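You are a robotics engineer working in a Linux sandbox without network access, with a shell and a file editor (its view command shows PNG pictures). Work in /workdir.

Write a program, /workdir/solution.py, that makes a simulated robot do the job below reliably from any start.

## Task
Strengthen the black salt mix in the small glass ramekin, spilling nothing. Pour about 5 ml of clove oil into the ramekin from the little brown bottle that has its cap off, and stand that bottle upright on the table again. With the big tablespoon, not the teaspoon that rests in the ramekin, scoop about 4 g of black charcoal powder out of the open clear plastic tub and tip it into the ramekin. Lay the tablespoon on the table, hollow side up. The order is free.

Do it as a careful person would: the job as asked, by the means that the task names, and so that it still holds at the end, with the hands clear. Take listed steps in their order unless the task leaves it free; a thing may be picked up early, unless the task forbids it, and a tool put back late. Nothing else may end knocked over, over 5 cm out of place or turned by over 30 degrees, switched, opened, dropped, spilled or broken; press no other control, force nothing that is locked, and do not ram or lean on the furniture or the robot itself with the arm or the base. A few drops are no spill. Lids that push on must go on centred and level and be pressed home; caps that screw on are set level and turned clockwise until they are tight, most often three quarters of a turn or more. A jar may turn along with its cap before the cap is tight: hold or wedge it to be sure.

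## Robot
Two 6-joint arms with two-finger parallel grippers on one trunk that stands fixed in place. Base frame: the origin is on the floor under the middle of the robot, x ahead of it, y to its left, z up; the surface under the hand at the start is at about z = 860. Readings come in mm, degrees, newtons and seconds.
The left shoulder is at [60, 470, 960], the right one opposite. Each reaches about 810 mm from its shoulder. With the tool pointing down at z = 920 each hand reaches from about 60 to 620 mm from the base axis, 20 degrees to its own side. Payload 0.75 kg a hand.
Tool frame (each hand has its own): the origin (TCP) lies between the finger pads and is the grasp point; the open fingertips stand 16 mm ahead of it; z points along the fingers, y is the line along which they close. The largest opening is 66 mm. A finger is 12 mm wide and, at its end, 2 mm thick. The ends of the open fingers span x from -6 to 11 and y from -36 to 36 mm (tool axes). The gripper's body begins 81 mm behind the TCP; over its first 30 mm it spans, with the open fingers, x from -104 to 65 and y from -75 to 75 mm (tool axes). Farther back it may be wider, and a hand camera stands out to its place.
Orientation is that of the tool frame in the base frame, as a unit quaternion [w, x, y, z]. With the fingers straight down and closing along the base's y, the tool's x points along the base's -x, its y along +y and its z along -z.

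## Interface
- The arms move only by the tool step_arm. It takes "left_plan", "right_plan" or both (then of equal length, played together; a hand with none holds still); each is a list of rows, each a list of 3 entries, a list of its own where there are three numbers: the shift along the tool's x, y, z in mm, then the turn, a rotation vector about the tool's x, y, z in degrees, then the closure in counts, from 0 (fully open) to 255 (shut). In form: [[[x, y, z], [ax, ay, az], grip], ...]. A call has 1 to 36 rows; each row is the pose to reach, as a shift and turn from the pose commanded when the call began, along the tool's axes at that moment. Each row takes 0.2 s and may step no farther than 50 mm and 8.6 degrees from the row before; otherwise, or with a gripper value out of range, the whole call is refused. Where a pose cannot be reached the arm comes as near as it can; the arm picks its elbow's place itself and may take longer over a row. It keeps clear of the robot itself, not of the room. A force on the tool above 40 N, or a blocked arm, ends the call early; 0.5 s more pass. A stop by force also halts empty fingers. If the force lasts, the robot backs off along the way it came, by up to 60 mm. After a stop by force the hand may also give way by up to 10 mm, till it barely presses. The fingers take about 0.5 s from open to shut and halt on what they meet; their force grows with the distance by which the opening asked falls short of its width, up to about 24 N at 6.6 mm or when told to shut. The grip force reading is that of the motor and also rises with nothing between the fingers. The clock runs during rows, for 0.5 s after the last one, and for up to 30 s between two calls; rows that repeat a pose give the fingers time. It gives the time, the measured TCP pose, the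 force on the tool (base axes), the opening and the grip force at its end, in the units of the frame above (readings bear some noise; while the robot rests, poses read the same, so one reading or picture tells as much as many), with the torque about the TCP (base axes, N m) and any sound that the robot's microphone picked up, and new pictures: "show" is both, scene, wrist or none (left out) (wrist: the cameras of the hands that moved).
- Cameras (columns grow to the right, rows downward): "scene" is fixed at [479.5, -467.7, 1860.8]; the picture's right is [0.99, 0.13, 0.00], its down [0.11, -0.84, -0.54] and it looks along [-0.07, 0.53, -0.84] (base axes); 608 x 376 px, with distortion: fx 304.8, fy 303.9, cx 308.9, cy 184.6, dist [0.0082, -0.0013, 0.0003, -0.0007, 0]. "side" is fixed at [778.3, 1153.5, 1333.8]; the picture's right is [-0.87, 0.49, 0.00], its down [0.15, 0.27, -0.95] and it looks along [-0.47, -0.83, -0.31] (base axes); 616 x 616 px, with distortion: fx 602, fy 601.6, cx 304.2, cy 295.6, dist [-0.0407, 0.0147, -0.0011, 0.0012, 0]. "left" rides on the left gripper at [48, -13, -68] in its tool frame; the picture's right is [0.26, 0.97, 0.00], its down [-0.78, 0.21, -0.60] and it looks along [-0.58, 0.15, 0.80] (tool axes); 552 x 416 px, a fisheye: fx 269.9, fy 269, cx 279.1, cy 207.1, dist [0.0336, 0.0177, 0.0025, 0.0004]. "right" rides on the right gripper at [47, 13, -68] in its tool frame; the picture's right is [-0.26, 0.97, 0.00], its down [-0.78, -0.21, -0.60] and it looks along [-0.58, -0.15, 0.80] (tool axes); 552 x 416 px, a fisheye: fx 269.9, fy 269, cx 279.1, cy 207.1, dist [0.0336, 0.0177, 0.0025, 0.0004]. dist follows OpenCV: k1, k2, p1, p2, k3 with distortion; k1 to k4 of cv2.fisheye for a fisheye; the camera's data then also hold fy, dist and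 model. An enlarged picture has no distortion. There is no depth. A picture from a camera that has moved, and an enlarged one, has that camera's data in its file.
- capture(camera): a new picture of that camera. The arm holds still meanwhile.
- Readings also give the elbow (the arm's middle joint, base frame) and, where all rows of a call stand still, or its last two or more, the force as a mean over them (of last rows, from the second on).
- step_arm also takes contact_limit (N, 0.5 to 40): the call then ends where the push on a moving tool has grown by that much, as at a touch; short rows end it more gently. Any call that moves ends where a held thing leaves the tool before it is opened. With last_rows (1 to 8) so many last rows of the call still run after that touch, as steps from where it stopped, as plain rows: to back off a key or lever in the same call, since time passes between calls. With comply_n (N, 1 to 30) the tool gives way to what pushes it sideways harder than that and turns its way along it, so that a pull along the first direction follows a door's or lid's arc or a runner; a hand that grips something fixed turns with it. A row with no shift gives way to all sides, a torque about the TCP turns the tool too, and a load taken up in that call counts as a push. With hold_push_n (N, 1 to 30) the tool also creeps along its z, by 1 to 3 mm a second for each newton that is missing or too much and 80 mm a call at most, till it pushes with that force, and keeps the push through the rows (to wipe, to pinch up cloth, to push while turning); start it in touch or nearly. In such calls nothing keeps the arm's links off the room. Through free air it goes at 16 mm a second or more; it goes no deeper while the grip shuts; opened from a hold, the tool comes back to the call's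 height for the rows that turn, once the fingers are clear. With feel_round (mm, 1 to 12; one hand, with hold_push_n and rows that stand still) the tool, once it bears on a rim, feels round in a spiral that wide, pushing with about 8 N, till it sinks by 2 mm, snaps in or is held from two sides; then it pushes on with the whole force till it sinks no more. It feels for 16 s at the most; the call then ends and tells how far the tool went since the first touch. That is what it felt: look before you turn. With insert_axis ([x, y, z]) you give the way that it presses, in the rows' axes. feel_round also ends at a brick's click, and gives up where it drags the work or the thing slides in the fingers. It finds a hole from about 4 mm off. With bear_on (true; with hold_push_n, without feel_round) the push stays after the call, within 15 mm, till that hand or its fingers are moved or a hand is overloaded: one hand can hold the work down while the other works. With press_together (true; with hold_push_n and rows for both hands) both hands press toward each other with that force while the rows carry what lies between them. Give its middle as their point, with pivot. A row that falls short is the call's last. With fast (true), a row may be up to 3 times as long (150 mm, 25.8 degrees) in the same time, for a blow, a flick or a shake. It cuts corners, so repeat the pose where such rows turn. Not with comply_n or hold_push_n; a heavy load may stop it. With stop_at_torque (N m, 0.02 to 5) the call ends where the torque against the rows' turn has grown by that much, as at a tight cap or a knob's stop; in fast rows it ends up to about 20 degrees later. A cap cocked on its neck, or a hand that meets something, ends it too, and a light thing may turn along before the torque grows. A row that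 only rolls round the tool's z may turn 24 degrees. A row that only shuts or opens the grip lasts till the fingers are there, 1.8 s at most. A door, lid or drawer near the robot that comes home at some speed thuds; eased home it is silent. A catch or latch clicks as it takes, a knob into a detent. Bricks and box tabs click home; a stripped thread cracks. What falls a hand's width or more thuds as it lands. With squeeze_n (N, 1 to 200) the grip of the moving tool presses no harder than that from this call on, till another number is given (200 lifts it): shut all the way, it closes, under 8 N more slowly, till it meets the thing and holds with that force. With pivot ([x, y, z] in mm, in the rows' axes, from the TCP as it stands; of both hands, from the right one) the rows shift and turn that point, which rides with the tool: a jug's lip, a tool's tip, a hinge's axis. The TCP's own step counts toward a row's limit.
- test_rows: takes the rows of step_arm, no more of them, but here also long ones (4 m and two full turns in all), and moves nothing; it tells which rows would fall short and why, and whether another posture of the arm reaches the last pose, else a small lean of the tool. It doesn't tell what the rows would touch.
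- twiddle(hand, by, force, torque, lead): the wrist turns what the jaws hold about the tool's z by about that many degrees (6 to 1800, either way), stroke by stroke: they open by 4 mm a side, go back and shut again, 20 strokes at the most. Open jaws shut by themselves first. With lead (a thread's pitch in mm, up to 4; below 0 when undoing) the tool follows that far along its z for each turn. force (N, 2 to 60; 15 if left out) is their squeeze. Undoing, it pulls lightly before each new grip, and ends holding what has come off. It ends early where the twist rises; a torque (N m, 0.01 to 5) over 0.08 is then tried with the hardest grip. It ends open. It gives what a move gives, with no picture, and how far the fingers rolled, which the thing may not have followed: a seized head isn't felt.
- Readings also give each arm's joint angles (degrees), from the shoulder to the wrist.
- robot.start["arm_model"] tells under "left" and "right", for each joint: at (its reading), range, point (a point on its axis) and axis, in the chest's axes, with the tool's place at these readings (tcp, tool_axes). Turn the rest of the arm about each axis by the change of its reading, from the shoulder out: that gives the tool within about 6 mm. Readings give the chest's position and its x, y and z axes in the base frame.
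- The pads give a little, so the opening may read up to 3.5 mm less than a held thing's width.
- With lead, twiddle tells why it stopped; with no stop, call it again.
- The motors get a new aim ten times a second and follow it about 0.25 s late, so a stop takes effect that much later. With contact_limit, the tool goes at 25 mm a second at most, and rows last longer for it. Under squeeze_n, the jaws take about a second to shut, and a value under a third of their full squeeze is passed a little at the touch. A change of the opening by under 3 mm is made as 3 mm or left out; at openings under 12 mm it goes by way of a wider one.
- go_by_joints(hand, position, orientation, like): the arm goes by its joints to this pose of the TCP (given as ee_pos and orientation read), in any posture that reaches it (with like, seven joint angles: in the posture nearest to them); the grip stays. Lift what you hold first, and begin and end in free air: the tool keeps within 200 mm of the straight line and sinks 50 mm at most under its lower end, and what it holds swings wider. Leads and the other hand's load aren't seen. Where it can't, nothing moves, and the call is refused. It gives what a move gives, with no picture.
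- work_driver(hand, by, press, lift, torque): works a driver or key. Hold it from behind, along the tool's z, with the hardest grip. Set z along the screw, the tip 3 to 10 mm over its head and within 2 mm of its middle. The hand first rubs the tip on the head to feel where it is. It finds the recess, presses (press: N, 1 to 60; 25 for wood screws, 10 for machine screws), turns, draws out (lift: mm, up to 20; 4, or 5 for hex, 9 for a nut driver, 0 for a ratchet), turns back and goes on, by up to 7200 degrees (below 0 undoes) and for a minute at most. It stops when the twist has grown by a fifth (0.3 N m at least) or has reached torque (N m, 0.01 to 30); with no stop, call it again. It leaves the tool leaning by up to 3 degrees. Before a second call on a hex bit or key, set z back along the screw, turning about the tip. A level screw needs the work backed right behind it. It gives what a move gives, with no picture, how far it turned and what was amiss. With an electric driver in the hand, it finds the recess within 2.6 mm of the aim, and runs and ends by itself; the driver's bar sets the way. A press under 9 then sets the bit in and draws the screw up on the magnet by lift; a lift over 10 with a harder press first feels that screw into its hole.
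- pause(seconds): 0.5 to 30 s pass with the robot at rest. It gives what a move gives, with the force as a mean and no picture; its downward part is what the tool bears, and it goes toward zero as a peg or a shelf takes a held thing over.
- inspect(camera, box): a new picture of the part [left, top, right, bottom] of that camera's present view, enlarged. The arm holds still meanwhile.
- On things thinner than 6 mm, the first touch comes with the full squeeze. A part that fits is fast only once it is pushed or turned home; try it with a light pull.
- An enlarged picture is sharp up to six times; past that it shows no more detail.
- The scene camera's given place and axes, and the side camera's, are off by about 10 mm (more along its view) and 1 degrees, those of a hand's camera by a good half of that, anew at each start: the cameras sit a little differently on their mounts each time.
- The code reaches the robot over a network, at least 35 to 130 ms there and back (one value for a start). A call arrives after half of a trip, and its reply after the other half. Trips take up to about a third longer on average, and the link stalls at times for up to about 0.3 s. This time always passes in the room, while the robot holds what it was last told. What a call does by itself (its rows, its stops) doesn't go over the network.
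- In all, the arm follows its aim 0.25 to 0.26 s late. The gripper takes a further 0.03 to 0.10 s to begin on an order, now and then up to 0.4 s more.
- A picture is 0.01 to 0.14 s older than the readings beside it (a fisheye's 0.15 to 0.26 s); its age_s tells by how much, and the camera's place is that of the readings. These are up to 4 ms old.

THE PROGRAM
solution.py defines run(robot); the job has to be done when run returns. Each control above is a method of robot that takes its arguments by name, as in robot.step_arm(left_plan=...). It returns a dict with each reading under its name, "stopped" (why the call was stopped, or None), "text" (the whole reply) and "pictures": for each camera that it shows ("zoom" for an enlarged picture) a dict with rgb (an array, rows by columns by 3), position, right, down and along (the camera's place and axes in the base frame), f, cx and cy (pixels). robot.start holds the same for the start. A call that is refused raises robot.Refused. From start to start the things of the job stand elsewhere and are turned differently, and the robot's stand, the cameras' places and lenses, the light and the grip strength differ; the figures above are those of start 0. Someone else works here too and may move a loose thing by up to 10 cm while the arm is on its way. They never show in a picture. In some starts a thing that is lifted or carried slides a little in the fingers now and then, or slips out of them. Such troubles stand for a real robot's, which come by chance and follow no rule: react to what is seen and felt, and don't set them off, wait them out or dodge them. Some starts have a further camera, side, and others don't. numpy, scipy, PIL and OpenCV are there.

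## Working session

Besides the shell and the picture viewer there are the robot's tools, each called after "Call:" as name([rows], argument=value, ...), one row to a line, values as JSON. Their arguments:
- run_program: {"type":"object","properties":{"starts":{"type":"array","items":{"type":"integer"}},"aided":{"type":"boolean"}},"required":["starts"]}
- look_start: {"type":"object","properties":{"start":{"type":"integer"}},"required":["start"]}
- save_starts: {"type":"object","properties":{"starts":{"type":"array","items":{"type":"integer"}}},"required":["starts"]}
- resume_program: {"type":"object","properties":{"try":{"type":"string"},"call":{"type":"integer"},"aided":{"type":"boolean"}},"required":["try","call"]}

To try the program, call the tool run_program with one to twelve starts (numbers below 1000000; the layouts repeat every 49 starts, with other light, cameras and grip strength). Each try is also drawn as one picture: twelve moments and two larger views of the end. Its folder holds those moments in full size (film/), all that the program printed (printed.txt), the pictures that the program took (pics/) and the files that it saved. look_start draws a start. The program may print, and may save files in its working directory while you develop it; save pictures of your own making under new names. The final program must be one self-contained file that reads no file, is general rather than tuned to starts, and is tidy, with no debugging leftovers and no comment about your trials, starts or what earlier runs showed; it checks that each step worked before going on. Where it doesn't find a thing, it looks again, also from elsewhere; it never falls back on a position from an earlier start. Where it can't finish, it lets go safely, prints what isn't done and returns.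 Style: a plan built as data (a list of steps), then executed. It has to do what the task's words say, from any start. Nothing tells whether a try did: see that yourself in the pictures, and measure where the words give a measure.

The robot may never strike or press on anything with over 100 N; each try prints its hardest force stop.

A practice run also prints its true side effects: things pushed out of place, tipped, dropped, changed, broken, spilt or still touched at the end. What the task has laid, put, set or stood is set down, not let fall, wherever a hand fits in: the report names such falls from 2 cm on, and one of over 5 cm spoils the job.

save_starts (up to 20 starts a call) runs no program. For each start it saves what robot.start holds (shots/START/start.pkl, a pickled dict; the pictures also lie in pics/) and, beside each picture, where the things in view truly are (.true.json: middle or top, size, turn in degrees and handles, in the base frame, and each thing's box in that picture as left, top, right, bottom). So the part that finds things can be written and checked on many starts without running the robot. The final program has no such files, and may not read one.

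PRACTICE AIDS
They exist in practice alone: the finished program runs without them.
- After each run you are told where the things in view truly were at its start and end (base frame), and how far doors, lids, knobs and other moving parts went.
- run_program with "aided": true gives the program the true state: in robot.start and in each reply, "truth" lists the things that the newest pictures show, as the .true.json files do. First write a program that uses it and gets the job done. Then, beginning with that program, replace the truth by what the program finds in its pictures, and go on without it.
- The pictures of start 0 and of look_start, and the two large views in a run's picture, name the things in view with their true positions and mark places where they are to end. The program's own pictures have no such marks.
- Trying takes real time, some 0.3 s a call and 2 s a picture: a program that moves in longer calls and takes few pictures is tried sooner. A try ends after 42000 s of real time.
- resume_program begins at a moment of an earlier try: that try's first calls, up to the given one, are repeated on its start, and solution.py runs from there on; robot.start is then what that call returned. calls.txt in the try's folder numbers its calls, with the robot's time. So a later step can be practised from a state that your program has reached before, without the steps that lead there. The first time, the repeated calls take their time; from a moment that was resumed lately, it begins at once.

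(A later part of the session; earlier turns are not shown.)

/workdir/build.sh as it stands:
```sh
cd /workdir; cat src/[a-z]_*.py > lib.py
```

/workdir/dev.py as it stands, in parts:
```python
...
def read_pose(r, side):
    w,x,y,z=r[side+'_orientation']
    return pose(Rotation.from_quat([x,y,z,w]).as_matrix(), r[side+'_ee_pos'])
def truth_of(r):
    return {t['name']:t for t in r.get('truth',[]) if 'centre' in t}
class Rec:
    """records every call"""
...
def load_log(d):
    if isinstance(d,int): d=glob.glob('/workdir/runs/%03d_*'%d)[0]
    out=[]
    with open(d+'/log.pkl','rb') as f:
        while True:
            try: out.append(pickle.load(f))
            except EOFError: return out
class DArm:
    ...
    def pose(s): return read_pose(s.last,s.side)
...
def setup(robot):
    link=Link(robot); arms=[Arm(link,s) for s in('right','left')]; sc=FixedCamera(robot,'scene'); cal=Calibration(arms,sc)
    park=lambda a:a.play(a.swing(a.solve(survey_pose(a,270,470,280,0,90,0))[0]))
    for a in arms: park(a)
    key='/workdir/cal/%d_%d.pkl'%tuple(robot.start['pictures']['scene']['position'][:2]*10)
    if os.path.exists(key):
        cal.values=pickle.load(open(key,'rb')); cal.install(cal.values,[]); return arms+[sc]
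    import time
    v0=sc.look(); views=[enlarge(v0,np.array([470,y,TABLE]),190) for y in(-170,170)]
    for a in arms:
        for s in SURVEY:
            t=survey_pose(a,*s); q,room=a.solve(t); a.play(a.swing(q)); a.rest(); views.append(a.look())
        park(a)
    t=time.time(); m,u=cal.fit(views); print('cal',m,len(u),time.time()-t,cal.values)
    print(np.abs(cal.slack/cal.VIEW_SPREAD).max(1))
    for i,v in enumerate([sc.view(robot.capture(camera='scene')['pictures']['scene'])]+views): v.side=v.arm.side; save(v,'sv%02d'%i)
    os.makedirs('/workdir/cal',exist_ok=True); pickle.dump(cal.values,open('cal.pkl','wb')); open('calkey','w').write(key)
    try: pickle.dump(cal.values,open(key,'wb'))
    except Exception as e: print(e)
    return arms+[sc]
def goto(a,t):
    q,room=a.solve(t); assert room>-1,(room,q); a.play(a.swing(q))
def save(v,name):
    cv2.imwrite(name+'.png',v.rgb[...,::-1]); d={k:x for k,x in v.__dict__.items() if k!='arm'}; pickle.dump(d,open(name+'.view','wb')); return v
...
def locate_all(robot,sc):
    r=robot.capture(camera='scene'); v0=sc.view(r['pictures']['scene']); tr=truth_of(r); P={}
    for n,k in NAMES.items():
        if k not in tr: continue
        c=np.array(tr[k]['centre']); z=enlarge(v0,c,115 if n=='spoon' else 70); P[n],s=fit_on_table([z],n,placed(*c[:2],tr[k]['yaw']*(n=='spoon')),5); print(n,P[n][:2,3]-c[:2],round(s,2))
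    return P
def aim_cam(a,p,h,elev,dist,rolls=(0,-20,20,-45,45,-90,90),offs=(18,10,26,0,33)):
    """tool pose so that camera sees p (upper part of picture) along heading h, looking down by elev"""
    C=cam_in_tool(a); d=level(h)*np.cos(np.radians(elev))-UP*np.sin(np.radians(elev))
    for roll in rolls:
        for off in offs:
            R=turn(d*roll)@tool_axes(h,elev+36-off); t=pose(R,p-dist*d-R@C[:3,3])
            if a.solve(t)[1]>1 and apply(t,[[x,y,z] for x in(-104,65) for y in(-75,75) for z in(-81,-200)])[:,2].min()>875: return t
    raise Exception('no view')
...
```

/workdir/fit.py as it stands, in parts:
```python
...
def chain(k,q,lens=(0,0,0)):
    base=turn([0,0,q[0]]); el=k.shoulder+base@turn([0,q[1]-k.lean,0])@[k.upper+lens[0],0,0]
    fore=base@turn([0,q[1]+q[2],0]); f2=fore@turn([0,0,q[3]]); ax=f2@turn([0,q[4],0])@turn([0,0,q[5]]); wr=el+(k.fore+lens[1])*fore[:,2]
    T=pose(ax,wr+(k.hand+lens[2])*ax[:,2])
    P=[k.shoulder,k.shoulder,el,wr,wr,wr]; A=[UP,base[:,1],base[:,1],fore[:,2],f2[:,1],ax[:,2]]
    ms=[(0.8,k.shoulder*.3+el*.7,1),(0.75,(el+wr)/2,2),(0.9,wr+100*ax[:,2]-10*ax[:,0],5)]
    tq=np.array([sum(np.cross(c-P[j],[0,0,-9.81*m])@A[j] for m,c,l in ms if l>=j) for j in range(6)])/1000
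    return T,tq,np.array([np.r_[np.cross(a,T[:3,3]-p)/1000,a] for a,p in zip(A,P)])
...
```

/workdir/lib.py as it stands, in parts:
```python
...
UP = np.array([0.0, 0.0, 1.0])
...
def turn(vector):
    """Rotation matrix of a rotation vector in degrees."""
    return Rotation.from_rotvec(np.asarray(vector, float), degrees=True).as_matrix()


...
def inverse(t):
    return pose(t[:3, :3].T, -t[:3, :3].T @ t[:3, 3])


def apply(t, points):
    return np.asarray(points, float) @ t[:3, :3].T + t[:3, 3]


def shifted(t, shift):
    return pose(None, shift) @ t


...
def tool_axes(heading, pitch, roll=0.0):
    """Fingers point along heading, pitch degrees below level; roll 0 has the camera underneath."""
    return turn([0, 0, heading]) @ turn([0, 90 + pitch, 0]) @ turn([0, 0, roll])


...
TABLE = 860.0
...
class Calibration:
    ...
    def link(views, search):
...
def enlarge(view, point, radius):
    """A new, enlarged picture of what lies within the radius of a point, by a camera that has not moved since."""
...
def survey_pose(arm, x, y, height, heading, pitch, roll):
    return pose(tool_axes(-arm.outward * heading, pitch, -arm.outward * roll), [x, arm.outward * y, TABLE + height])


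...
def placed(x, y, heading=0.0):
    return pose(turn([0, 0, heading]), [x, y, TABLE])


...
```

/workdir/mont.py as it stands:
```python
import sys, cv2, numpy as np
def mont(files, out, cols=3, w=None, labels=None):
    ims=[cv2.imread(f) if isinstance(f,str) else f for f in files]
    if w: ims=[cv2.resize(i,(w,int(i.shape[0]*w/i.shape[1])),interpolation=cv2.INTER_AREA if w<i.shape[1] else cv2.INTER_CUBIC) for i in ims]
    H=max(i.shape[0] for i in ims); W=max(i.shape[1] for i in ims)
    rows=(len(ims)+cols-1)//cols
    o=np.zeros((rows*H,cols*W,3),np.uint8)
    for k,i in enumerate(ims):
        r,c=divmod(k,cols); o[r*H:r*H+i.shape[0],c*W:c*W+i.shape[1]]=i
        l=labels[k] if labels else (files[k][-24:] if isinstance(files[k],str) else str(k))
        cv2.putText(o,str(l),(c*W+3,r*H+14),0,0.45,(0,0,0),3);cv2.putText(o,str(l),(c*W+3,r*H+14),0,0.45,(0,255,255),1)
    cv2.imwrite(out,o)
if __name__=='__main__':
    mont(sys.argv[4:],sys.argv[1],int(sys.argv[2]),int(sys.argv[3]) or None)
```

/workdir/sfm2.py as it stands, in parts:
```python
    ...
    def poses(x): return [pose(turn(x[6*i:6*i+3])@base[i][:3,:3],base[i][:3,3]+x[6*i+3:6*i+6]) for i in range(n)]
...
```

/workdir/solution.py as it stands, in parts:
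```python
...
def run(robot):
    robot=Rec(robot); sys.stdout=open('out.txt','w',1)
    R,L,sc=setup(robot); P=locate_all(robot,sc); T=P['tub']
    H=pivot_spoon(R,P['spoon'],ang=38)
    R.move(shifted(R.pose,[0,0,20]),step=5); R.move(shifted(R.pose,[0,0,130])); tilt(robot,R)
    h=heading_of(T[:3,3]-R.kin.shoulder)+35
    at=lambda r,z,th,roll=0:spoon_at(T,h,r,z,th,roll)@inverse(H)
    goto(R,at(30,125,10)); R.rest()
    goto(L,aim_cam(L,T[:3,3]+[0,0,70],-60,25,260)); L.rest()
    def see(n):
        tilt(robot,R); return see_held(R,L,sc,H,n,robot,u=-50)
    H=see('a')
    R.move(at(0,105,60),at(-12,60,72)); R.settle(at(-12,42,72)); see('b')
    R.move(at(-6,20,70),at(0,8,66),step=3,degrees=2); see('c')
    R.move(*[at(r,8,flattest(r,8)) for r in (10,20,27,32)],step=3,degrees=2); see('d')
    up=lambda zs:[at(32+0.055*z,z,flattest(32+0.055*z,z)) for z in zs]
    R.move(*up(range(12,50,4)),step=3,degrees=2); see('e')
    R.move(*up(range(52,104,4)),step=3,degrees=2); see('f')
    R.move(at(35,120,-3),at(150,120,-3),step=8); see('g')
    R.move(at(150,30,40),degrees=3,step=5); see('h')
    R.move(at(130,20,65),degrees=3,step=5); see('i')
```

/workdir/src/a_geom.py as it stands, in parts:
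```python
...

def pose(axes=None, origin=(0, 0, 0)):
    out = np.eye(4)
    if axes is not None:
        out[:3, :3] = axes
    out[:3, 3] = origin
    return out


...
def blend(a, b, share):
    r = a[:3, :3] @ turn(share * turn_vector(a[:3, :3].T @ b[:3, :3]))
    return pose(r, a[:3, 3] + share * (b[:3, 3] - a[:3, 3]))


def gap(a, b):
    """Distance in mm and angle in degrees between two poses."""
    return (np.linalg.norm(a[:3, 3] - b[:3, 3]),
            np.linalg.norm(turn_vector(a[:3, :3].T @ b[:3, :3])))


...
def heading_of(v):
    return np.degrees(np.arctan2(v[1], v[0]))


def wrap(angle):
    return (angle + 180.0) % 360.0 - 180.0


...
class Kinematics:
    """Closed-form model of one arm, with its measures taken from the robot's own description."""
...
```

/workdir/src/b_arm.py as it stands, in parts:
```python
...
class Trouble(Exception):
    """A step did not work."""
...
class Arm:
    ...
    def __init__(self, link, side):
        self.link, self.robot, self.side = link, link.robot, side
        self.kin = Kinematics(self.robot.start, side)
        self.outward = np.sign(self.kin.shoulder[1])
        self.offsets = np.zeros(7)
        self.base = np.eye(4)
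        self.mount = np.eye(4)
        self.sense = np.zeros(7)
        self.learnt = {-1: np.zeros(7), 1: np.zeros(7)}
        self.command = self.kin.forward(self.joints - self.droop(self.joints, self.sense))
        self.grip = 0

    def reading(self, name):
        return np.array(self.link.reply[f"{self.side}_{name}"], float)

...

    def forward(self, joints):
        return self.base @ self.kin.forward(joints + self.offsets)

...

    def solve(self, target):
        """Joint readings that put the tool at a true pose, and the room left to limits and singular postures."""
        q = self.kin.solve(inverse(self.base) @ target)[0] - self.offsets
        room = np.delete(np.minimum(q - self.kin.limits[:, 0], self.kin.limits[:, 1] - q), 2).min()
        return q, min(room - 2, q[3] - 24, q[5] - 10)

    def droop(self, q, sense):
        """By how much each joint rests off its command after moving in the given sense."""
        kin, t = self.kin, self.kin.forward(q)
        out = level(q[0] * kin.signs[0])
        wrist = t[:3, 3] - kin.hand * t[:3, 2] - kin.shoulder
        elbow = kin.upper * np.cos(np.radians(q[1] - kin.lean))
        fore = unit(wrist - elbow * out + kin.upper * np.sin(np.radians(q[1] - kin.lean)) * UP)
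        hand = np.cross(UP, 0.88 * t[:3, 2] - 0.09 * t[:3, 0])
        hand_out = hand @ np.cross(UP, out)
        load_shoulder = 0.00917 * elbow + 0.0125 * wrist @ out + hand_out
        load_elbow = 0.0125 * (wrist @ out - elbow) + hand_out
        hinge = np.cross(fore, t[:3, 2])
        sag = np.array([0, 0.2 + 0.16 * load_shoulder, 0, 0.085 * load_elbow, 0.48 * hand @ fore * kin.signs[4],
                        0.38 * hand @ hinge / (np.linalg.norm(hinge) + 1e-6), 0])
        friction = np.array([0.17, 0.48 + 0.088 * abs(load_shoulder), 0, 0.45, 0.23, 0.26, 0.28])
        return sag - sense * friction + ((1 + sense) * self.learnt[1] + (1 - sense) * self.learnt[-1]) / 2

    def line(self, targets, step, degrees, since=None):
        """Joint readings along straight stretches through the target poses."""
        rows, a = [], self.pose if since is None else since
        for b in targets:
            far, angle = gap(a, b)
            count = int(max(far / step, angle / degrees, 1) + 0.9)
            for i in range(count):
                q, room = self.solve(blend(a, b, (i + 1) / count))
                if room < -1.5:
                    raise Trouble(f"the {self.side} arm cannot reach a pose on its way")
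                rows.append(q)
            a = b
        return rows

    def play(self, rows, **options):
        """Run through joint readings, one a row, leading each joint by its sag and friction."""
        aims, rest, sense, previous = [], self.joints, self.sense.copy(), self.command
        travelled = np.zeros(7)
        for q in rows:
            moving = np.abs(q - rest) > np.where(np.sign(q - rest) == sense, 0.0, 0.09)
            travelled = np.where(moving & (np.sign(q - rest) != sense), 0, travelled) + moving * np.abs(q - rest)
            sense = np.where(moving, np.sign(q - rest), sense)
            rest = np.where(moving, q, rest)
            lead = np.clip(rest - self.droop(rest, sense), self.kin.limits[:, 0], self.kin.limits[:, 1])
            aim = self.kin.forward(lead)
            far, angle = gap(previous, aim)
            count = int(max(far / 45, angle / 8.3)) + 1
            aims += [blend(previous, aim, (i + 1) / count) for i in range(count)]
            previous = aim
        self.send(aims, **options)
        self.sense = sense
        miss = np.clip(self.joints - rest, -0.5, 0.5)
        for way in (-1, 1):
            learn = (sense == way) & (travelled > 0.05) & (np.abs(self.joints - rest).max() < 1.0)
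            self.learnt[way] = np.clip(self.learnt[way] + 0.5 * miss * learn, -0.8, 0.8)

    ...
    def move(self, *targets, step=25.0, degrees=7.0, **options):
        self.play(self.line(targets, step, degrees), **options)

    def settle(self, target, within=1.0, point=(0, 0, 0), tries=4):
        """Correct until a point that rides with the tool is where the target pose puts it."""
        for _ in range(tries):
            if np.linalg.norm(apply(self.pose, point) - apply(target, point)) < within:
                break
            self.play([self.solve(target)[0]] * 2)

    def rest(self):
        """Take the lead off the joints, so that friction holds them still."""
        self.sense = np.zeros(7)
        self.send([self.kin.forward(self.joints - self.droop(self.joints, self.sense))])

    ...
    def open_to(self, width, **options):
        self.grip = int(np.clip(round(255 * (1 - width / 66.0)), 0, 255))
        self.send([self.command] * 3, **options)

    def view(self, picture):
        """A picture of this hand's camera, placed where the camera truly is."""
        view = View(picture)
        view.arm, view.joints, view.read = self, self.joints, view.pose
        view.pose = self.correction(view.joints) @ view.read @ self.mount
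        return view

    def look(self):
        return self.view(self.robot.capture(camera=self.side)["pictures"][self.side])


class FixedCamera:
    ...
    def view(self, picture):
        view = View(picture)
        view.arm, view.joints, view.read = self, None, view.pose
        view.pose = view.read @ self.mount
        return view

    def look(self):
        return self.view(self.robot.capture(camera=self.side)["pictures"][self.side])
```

View /workdir/v/a.jpg

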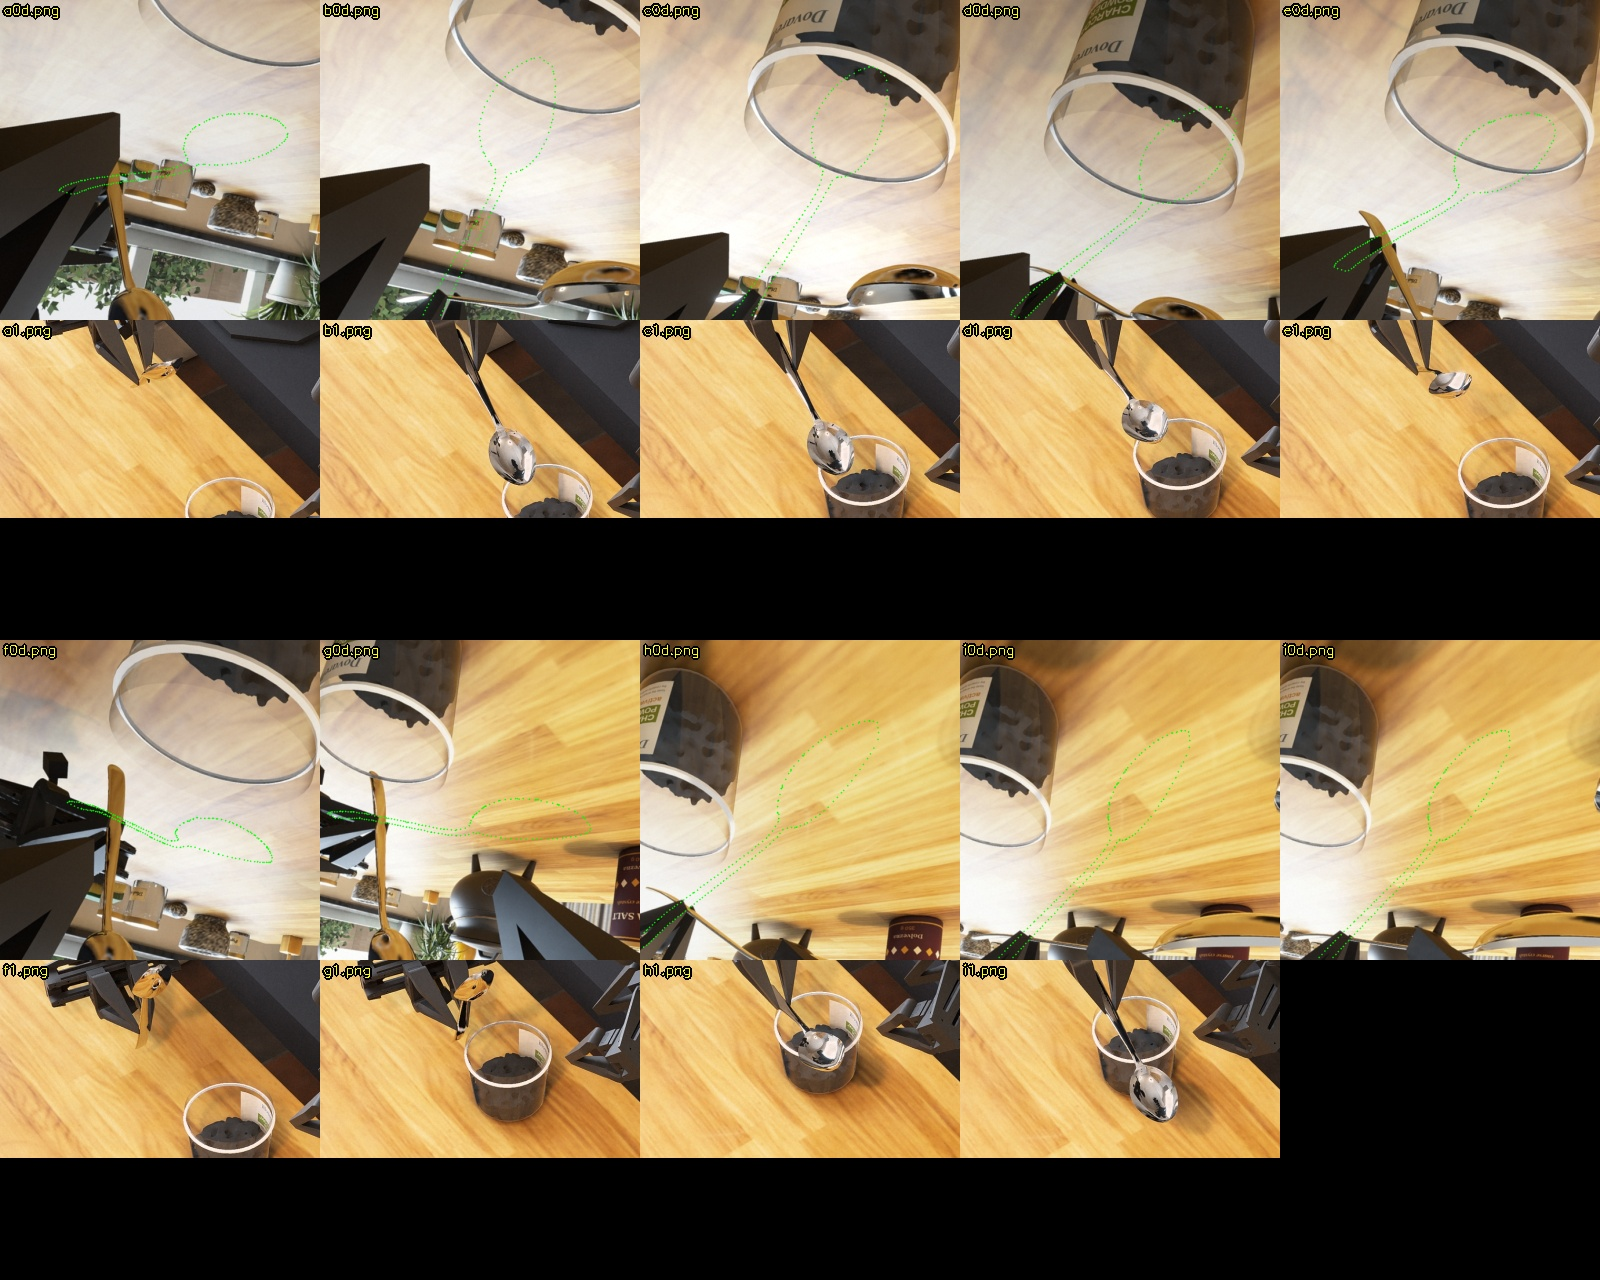

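```bash
cd /workdir && cat runs/012_start8/calls.txt | sed -n 15,28p; cat > t.py <<'EOF'
from dev import *
lg=load_log(12)
for i,(n,k,r) in enumerate(lg[:26]):
    if n=='step_arm' and 'right_plan' in k and i>17:
        prev=[x[2] for x in lg[:i] if 'right_ee_pos' in x[2]][-1]; p0=read_pose(prev,'right')
        print(i)
        for row in k['right_plan']:
            t=p0@pose(turn(row[1]),row[0]); print('  ',t[:3,3],apply(t,[-30,0,160]))
EOF
python t.py
```

```text
15 19.0 s step_arm
16 23.5 s step_arm
17 24.7 s step_arm
18 26.3 s step_arm
19 28.1 s step_arm
20 28.1 s capture
21 36.0 s step_arm
22 36.8 s step_arm
23 40.7 s step_arm
24 41.5 s step_arm
25 41.5 s capture
26 41.6 s inspect
27 41.7 s inspect
28 44.2 s step_arm
18
   [ 505.99 -356.74  946.51] [ 566.46 -479.07  857.74]
   [ 506.06 -356.69  951.46] [ 566.58 -478.97  862.66]
   [ 506.14 -356.63  956.41] [ 566.7  -478.86  867.58]
   [ 506.22 -356.57  961.36] [ 566.83 -478.76  872.5 ]
19
   [ 505.03 -356.63  979.54] [ 566.97 -478.28  890.85]
   [ 505.31 -356.45 1001.05] [ 567.45 -477.9   912.23]
   [ 505.6  -356.28 1022.58] [ 567.96 -477.52  933.64]
   [ 505.91 -356.12 1044.13] [ 568.51 -477.16  955.08]
   [ 506.22 -355.97 1065.7 ] [ 569.09 -476.81  976.57]
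   [ 506.98 -356.51 1088.13] [ 570.4  -477.59  999.71]
21
   [ 501.36 -355.89 1068.83] [ 561.74 -470.01  969.68]
   [ 494.57 -356.43 1056.06] [ 551.84 -464.25  948.38]
   [ 487.21 -356.49 1043.9 ] [ 540.81 -457.36  927.92]
   [ 479.39 -356.04 1032.43] [ 528.78 -449.3   908.48]
   [ 471.18 -355.09 1021.66] [ 515.86 -440.08  890.21]
   [ 462.66 -353.64 1011.64] [ 502.2  -429.73  873.27]
   [ 453.92 -351.69 1002.4 ] [ 487.98 -418.25  857.8 ]
   [ 445.06 -349.28  993.97] [ 473.36 -405.72  843.93]
   [ 436.15 -346.4   986.35] [ 458.54 -392.2   831.76]
   [ 427.29 -343.1   979.57] [ 443.7  -377.78  821.37]
   [ 418.56 -339.4   973.63] [ 429.05 -362.56  812.84]
   [ 410.04 -335.34  968.53] [ 414.76 -346.65  806.2 ]
   [ 401.82 -330.97  964.25] [ 401.04 -330.2   801.47]
   [ 393.98 -326.33  960.79] [ 388.06 -313.35  798.63]
   [ 386.57 -321.48  958.13] [ 375.99 -296.25  797.65]
   [ 379.68 -316.47  956.23] [ 364.98 -279.07  798.48]
   [ 373.35 -311.38  955.07] [ 355.16 -261.97  801.03]
   [ 367.64 -306.25  954.61] [ 346.65 -245.12  805.2 ]
   [ 362.59 -301.17  954.81] [ 339.53 -228.68  810.88]
   [ 358.24 -296.2   955.61] [ 333.87 -212.83  817.94]
   [ 354.62 -291.41  956.98] [ 329.72 -197.71  826.21]
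   [ 351.74 -286.87  958.86] [ 327.1  -183.47  835.56]
   [ 349.61 -282.66  961.18] [ 326.01 -170.25  845.82]
   [ 348.23 -278.84  963.89] [ 326.44 -158.17  856.83]
   [ 347.6  -275.49  966.94] [ 328.33 -147.35  868.4 ]
   [ 347.69 -272.67  970.25] [ 331.63 -137.88  880.39]
   [ 348.47 -270.44  973.76] [ 336.27 -129.85  892.62]
   [ 349.92 -268.87  977.42] [ 342.16 -123.31  904.94]
   [ 351.97 -268.    981.15] [ 349.21 -118.33  917.19]
   [ 354.59 -267.9   984.9 ] [ 357.31 -114.94  929.24]
   [ 357.71 -268.59  988.6 ] [ 366.33 -113.17  940.95]
   [ 361.27 -270.13  992.19] [ 376.17 -113.04  952.19]
   [ 365.18 -272.54  995.62] [ 386.7  -114.54  962.86]
   [ 369.37 -275.84  998.84] [ 397.78 -117.68  972.84]
   [ 373.76 -280.06 1001.78] [ 409.3  -122.43  982.06]
   [ 378.25 -285.2  1004.41] [ 421.12 -128.78  990.43]
22
   [ 379.94 -284.99 1009.75] [ 419.74 -127.62  997.53]
```

```bash
cd /workdir && sed -i 's/goto(R,at(30,125,10)); R.rest()/R.move(at(20,135,25)); R.rest()/; s/ang=38/ang=34/' solution.py
```

```text
(no output)
```

Call:
run_program(starts=[8], aided=true)

```text
start 8: the program ran to its end; ended at 70 s after 60 calls; force stops 0; side effects: tablespoon tipped; spilled 8 ml or g; tablespoon is still touched; something was spilt; picture: runs/013_start8/film.png
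truly, at the start (base frame, mm): clove oil bottle middle [576.0, 297.0, 890.0], turned -154.0 degrees; glass ramekin middle [500.0, 54.0, 879.0], turned -90.0 degrees; oak table top [712.0, -186.0, 860.0], turned -89.0 degrees; tablespoon middle [521.0, -372.0, 869.0], turned -60.0 degrees; charcoal tub middle [399.0, -159.0, 902.0], turned -87.0 degrees; teaspoon middle [512.0, 90.0, 897.0], turned -106.0 degrees
truly, at the end (base frame, mm): clove oil bottle middle [576.0, 297.0, 890.0], turned -154.0 degrees; glass ramekin middle [500.0, 54.0, 879.0], turned -90.0 degrees; oak table top [712.0, -186.0, 860.0], turned -89.0 degrees; tablespoon middle [414.0, -85.0, 967.0], turned 79.0 degrees; charcoal tub middle [397.0, -163.0, 902.0], turned -84.0 degrees; teaspoon middle [512.0, 90.0, 897.0], turned -106.0 degrees; salt drum lid middle [796.0, -86.0, 996.0], turned -102.0 degrees; cauldron handle middle [755.0, -288.0, 993.0], turned to -0.0 degrees (shut 0.0, open 207.0); salt drum middle [796.0, -86.0, 928.0], turned -102.0 degrees; cauldron lid middle [796.0, -325.0, 1040.0], turned -78.0 degrees
truly, parts that move: cauldron handle turns from 0 (shut) to 207 (open) degrees: -0 at the start, -0 to -0 on the way, -0 at the end
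```

```bash
cd /workdir && cat runs/013_start8/out.txt; cd runs/013_start8; python ../../mont.py ../../v/a.jpg 5 320 {a,b,c,d,e,f,g,h,i,i}0d.png;  python ../../mont.py ../../v/b.jpg 5 320 {a,b,c,d,e,f,g,h,i}1.png; python -c "
import cv2,numpy as np
cv2.imwrite('../../v/a.jpg',np.vstack([cv2.imread('../../v/a.jpg'),cv2.imread('../../v/b.jpg')]))"
```

```text
tub [1.53 0.68] 0.6
ramekin [ 1.13 -0.07] 0.49
bottle [ 0.97 -0.22] 0.56
spoon [ 2.25 -0.27] 0.58
grasp err [-0.17 -1.65  0.33] [-1.5 -1.3  6.8]
closed [-0.25 -2.08  0.55] 11.1 3.7
   n 20 tool pitch 41.7 spoon 28 tub [399.0, -159.0, 902.0] 0 [ 1.   1.1 -8.2]
   n 25 tool pitch 35.1 spoon 22 tub [399.0, -159.0, 902.0] 0 [ 3.7 -1.3  0.3]
a held [ 1.19 -3.87 -0.05] [ 3.41 -0.71  0.31] 0.4 tip [2.52 6.29 8.33] 10.5
   n 30 tool pitch 85.7 spoon 74 tub [397.0, -163.0, 902.0] 0 [15.4 11.8  6.2]
b held [1.99 1.4  0.59] [-2.71  0.22 -1.32] 0.47 tip [-2.71 -5.03  0.9 ] 10.3
   n 34 tool pitch 79.7 spoon 68 tub [397.0, -163.0, 902.0] 0 [15.  10.6  4. ]
c held [-0.06  2.02  0.34] [-1.33  0.17 -1.92] 0.42 tip [-2.58 -6.63 -1.91] 10.3
   n 38 tool pitch 63.7 spoon 52 tub [397.0, -163.0, 902.0] 0 [14.6  7.8  2.1]
d held [-3.25  1.58 -0.09] [-1.73  0.32 -1.28] 0.36 tip [-1.54 -4.92 -2.29] 10.3
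   n 42 tool pitch 41.6 spoon 30 tub [397.0, -163.0, 902.0] 0 [0.1 2.1 6.8]
e held [1.61 1.5  0.54] [-1.27  0.39 -1.39] 0.36 tip [-2.33 -3.01 -4.16] 10.3
   n 46 tool pitch 9.8 spoon 4 tub [397.0, -163.0, 902.0] 0 [ 10.6  -0.6 -11.1]
f held [2.66 0.04 0.06] [-0.32  0.09 -3.31] 0.4 tip [ 0.11 -0.1  -3.43] 10.5
   n 50 tool pitch 10.8 spoon 4 tub [397.0, -163.0, 902.0] 0 [-9.2 -6.1  2.4]
g held [-1.09  0.86  0.09] [-1.49  0.52 -3.05] 0.35 tip [-1.18 -0.87 -5.36] 10.5
   n 54 tool pitch 53.9 spoon 42 tub [397.0, -163.0, 902.0] 0 [-12.1  -8.6  -4. ]
h held [1.16 0.23 0.11] [-1.35  0.58 -3.07] 0.42 tip [-1.43 -3.12 -1.95] 10.3
   n 58 tool pitch 79.0 spoon 67 tub [397.0, -163.0, 902.0] 0 [-15.  -15.8  -7.9]
i held [1.94 1.26 0.35] [-1.9   0.65 -3.38] 0.45 tip [-2.81 -6.31 -1.2 ] 10.3
```

View /workdir/v/a.jpg

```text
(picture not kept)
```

```bash
cd /workdir
cat >> dev.py <<'EOF'
LIP=np.array([7.7,0,60.])
def grasp_bottle(L,B,h,g=38,z=22,sq=None):
    t=pose(tool_axes(h,g),B[:3,3]+z*UP); back=lambda d:t@pose(None,[0,0,-d])
    L.open_to(60); L.move(shifted(back(60),[0,0,60]),step=40); L.move(back(50)); L.move(t,step=8); L.settle(t); L.rest()
    L.open_to(0,**({'squeeze_n':sq} if sq else {})); L.open_to(0); print('closed',L.pose[:3,3]-t[:3,3],L.reading('width'),L.reading('gripper_force'))
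    return inverse(L.pose)@B
def btilt(robot):
    t=truth_of(robot.capture(camera='scene')).get('clove oil bottle'); return t and (t['centre'],t['tilt'])
EOF
cat > solution.py <<'EOF'
import sys; sys.path.insert(0,'/workdir')
from dev import *
def run(robot):
    robot=Rec(robot); sys.stdout=open('out.txt','w',1)
    R,L,sc=setup(robot); P=locate_all(robot,sc); B=placed(*P['bottle'][:2,3],-110); K=P['ramekin']
    v0=sc.view(robot.start['pictures']['scene'])
    H=grasp_bottle(L,B,-20)
    L.move(shifted(L.pose,[0,0,20]),step=5)
    spot=np.array([540,180,TABLE])
    def at(t,z):
        Rm=turn([0,0,-110])@turn([0,t,0])@turn([0,0,20*t/80]); return pose(Rm,spot+z*UP-Rm@LIP)@inverse(H)
    L.move(at(0,85)); L.rest()
    R.move(aim_cam(R,spot+[0,0,50],50,12,200),step=40); R.rest(); rv=R.look()
    def see(n):
        Bp=L.pose@H; c=apply(Bp,[0,0,40]); V=[enlarge(rv,c-10*UP,60),enlarge(v0,c,60)]
        for i,v in enumerate(V): v.S=Bp; save(v,n+'_%d'%i)
        print(n,robot.n,'tilt %.1f'%np.degrees(np.arccos(Bp[2,2])),btilt(robot),L.link.reply['time'],L.link.reply.get('sound'))
    see('t00')
    for t in (40,60,66,70,74,78,82,86,90):
        L.move(at(t,70 if t<50 else 60),degrees=3 if t<65 else 1); see('t%d'%t)
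    L.move(at(0,85)); see('tend')
EOF
```

```text
(no output)
```

Call:
run_program(starts=[8], aided=true)

```text
start 8: the program crashed; ended at 6 s after 8 calls; force stops 0; side effects: none; picture: runs/014_start8/film.png
truly, at the start (base frame, mm): clove oil bottle middle [576.0, 297.0, 890.0], turned -154.0 degrees; glass ramekin middle [500.0, 54.0, 879.0], turned -90.0 degrees; oak table top [712.0, -186.0, 860.0], turned -89.0 degrees; tablespoon middle [521.0, -372.0, 869.0], turned -60.0 degrees; charcoal tub middle [399.0, -159.0, 902.0], turned -87.0 degrees; teaspoon middle [512.0, 90.0, 897.0], turned -106.0 degrees
truly, at the end (base frame, mm): clove oil bottle middle [576.0, 297.0, 890.0], turned -154.0 degrees; glass ramekin middle [500.0, 54.0, 879.0], turned -90.0 degrees; oak table top [712.0, -186.0, 860.0], turned -89.0 degrees; tablespoon middle [521.0, -372.0, 869.0], turned -60.0 degrees; charcoal tub middle [399.0, -159.0, 902.0], turned -87.0 degrees
Traceback (most recent call last):
  File "solution.py", line 7, in run
    H=grasp_bottle(L,B,-20)
  File "/workdir/dev.py", line 152, in grasp_bottle
    L.open_to(60); L.move(shifted(back(60),[0,0,60]),step=40); L.move(back(50)); L.move(t,step=8); L.settle(t); L.rest()
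                   ~~~~~~^^^^^^^^^^^^^^^^^^^^^^^^^^^^^^^^^^^^
  File "/workdir/lib.py", line 310, in move
    self.play(self.line(targets, step, degrees), **options)
              ~~~~~~~~~^^^^^^^^^^^^^^^^^^^^^^^^
  File "/workdir/lib.py", line 271, in line
    raise Trouble(f"the {self.side} arm cannot reach a pose on its way")
lib.Trouble: the left arm cannot reach a pose on its way
```

```bash
cd /workdir && python - <<'EOF'
import re
s=open('src/a_geom.py').read()
i=s.index('    def forward(self, joints):')
s=s[:i]+'''    def chain(self, joints):
        """The elbow's place and the tool's pose, for one set of joint angles or many."""
        q = np.asarray(joints) * self.signs
        base = spin(2, q[..., 0])
        elbow = self.shoulder + self.upper * (base @ spin(1, q[..., 1] - self.lean))[..., 0]
        fore = base @ spin(1, q[..., 1] + q[..., 3])
        axes = fore @ spin(2, q[..., 4]) @ spin(1, q[..., 5]) @ spin(2, q[..., 6])
        return elbow, pose(axes, elbow + self.fore * fore[..., 2] + self.hand * axes[..., 2])

    def forward(self, joints):
        return self.chain(joints)[1]

    def solve(self, target, bent=1, roll=None):
        """Joint angles for tool poses, the wrist bent one way (1) or the other (-1), or with a given forearm roll."""
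        w = target[..., :3, 3] - self.hand * target[..., :3, 2] - self.shoulder
        far = np.linalg.norm(w, axis=-1)
        bend = np.arccos(np.clip((far ** 2 - self.upper ** 2 - self.fore ** 2) / (2 * self.upper * self.fore), -1, 1))
        rise = np.arcsin(w[..., 2] / far) + np.arctan2(self.fore * np.sin(bend), self.upper + self.fore * np.cos(bend))
        yaw, slope, lift = angle(w[..., 1], w[..., 0]), 90 + np.degrees(bend - rise), self.lean - np.degrees(rise)
        m = spin(1, -slope) @ spin(2, -yaw) @ target[..., :3, :3]
        roll = angle(bent * m[..., 1, 2], bent * m[..., 0, 2]) if roll is None else roll * self.signs[4]
        m = spin(2, -roll) @ m
        pitch = angle(m[..., 0, 2], m[..., 2, 2])
        m = spin(1, -pitch) @ m
        twist = angle(m[..., 1, 0] - m[..., 0, 1], m[..., 0, 0] + m[..., 1, 1])
        return self.signs * np.stack([yaw, lift, 0 * yaw, slope - lift, roll, pitch, twist], -1)
'''
s=s.replace('''def pose(axes=None, origin=(0, 0, 0)):
    out = np.eye(4)
    if axes is not None:
        out[:3, :3] = axes
    out[:3, 3] = origin
    return out
''','''def spin(axis, degrees):
    """Rotation matrices about the x (0), y (1) or z (2) axis."""
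    a, i, j = np.radians(degrees), (axis + 1) % 3, (axis + 2) % 3
    out = np.zeros(np.shape(a) + (3, 3))
    out[..., axis, axis] = 1
    out[..., i, i] = out[..., j, j] = np.cos(a)
    out[..., j, i] = np.sin(a)
    out[..., i, j] = -out[..., j, i]
    return out


def angle(y, x):
    return np.degrees(np.arctan2(y, x))


def pose(axes=None, origin=(0, 0, 0)):
    out = np.zeros(np.shape(origin)[:-1] + (4, 4))
    out[..., :3, :3] = np.eye(3) if axes is None else axes
    out[..., :3, 3] = origin
    out[..., 3, 3] = 1
    return out
''').replace("return np.degrees(np.arctan2(v[1], v[0]))","return angle(v[1], v[0])").replace('''def wrap(angle):
    return (angle + 180.0)''','''def wrap(degrees):
    return (degrees + 180.0)''')
open('src/a_geom.py','w').write(s)
s=open('src/b_arm.py').read()
i=s.index('    def solve(self, target):'); j=s.index('    def droop')
s=s[:i]+'''    def solve(self, target, bent=1):
        """Joint readings that put the tool at true poses."""
        return self.kin.solve(inverse(self.base) @ target, bent) - self.offsets

    def room(self, q):
        """Degrees left to the nearest joint limit or to the stretched elbow."""
        room = np.minimum(q - self.kin.limits[:, 0], self.kin.limits[:, 1] - q)
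        return np.minimum(np.delete(room, 2, -1).min(-1) - 3, q[..., 3] - 24)

    def follow(self, target, near):
        """Joint readings next to given ones; a nearly straight wrist gives up some yaw rather than spin round."""
        options = [near + wrap(self.solve(target, bent) - near) for bent in (1, -1)]
        q = min(options, key=lambda option: abs(option[4] - near[4]))
        most = 1.0 + 0.12 * q[5] ** 2
        if abs(q[4] - near[4]) > most:
            roll = near[4] + np.clip(q[4] - near[4], -most, most) + self.offsets[4]
            local = aim = inverse(self.base) @ target
            for _ in range(8):
                q = self.kin.solve(aim, roll=roll)
                aim = shifted(aim, 0.55 * (apply(local, self.point) - apply(self.kin.forward(q), self.point)))
            q = near + wrap(q - self.offsets - near)
        return q

'''+s[j:]
i=s.index('    def line('); j=s.index('    def play')
s=s[:i]+'''    def line(self, targets, step=25.0, degrees=7.0, since=None):
        """Joint readings along straight stretches through the target poses."""
        rows = [self.joints if since is None else since]
        a = self.forward(rows[0])
        for b in targets:
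            far, swung = gap(a, b)
            count = int(max(far / step, swung / degrees, 1) + 0.9)
            for i in range(count):
                rows.append(self.follow(blend(a, b, (i + 1) / count), rows[-1]))
                if self.room(rows[-1]) < -2:
                    raise Trouble(f"the {self.side} arm cannot reach a pose on its way")
            a = b
        return rows[1:]

'''+s[j:]
s=s.replace("self.play([self.solve(target)[0]] * 2)","self.play([self.follow(target, self.joints)] * 2)").replace("        self.grip = 0\n","        self.grip = 0\n        self.point = np.zeros(3)\n",1)
s=s.replace("far, angle =","far, swung =").replace("angle / ","swung / ")
open('src/b_arm.py','w').write(s)
s=open('dev.py').read()
s=s.replace("a.solve(survey_pose(a,270,470,280,0,90,0))[0]","a.solve(survey_pose(a,270,470,280,0,90,0))").replace("q,room=a.solve(t); a.play","q=a.solve(t); a.play").replace("q,room=a.solve(t); assert","q=a.solve(t); room=a.room(q); assert").replace("a.solve(t)[1]>1","a.room(a.solve(t))>1")
open('dev.py','w').write(s)
EOF
sh build.sh; python -c "
from dev import *
s=pickle.load(open('shots/0/start.pkl','rb'))
for side in('left','right'):
    k=Kinematics(s,side); print(k.limits.T); q=np.array([[10,20,0,60,30,40,50.],[10,20,0,60,30,-40,50.]]); t=k.forward(q); print(k.solve(t),k.solve(t,-1),k.solve(t[1],roll=30))"
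```

```text
[[-175. -104.    0.    2. -175. -105. -175.]
 [ 175.   70.    0.  178.  175.  126.  175.]]
[[  10.   20.   -0.   60.   30.   40.   50.]
 [  10.   20.   -0.   60. -150.   40. -130.]] [[  10.   20.   -0.   60. -150.  -40. -130.]
 [  10.   20.   -0.   60.   30.  -40.   50.]] [ 10.  20.  -0.  60.  30. -40.  50.]
[[-175. -104.    0.    2. -175. -105. -175.]
 [ 175.   70.    0.  178.  175.  126.  175.]]
[[  10.   20.    0.   60.   30.   40.   50.]
 [  10.   20.    0.   60. -150.   40. -130.]] [[  10.   20.    0.   60. -150.  -40. -130.]
 [  10.   20.    0.   60.   30.  -40.   50.]] [ 10.  20.   0.  60.  30. -40.  50.]
```

Call:
run_program(starts=[8], aided=true)

```text
start 8: the program ran to its end; ended at 55 s after 67 calls; force stops 0; side effects: oil clove is still touched; picture: runs/015_start8/film.png
truly, at the start (base frame, mm): clove oil bottle middle [576.0, 297.0, 890.0], turned -154.0 degrees; glass ramekin middle [500.0, 54.0, 879.0], turned -90.0 degrees; oak table top [712.0, -186.0, 860.0], turned -89.0 degrees; tablespoon middle [521.0, -372.0, 869.0], turned -60.0 degrees; charcoal tub middle [399.0, -159.0, 902.0], turned -87.0 degrees; teaspoon middle [512.0, 90.0, 897.0], turned -106.0 degrees
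truly, at the end (base frame, mm): clove oil bottle middle [541.0, 185.0, 913.0], turned -158.0 degrees; glass ramekin middle [500.0, 54.0, 879.0], turned -90.0 degrees; oak table top [712.0, -186.0, 860.0], turned -89.0 degrees; tablespoon middle [521.0, -372.0, 869.0], turned -60.0 degrees; charcoal tub middle [399.0, -159.0, 902.0], turned -87.0 degrees; teaspoon middle [512.0, 90.0, 897.0], turned -106.0 degrees; salt drum middle [796.0, -86.0, 928.0], turned -102.0 degrees; salt drum lid middle [796.0, -86.0, 996.0], turned -102.0 degrees; pepper grinder middle [965.0, 58.0, 910.0], turned -102.0 degrees; grinder head middle [965.0, 58.0, 976.0], turned to 0.0 degrees (shut 0.0, open 360.0)
truly, parts that move: grinder head turns from 0 (shut) to 360 (open) degrees: 0 at the start, 0 to 0 on the way, 0 at the end
```

```bash
cd /workdir && cat runs/015_start8/out.txt; cd runs/015_start8; python ../../mont.py ../../v/a.jpg 4 400 t{00,40,60,74,82,86,90,end}_0.png t{00,74,90,end}_1.png
```

```text
tub [1.53 0.69] 0.6
ramekin [ 1.13 -0.07] 0.49
bottle [ 0.97 -0.22] 0.56
spoon [ 2.16 -0.1 ] 0.58
closed [-0.65 -1.69 -0.91] 23.7 27.7
t00 26 tilt 3.2 ([543.0, 185.0, 916.0], 4) 27.8 None
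t40 30 tilt 39.9 ([546.0, 202.0, 911.0], 38) 31.7 None
t60 34 tilt 58.3 ([548.0, 204.0, 926.0], 57) 33.9 None
t66 38 tilt 63.7 ([550.0, 205.0, 933.0], 62) 36.3 None
t70 42 tilt 66.8 ([549.0, 206.0, 938.0], 65) 38.5 None
t74 46 tilt 70.6 ([548.0, 207.0, 945.0], 69) 40.8 None
t78 50 tilt 75.0 ([549.0, 205.0, 951.0], 74) 43.4 None
t82 54 tilt 78.5 ([549.0, 207.0, 955.0], 77) 46.0 None
t86 58 tilt 82.5 ([548.0, 208.0, 960.0], 81) 48.6 None
t90 62 tilt 86.5 ([548.0, 208.0, 964.0], 85) 51.4 None
tend 66 tilt 0.4 ([541.0, 185.0, 913.0], 1) 55.0 None
```

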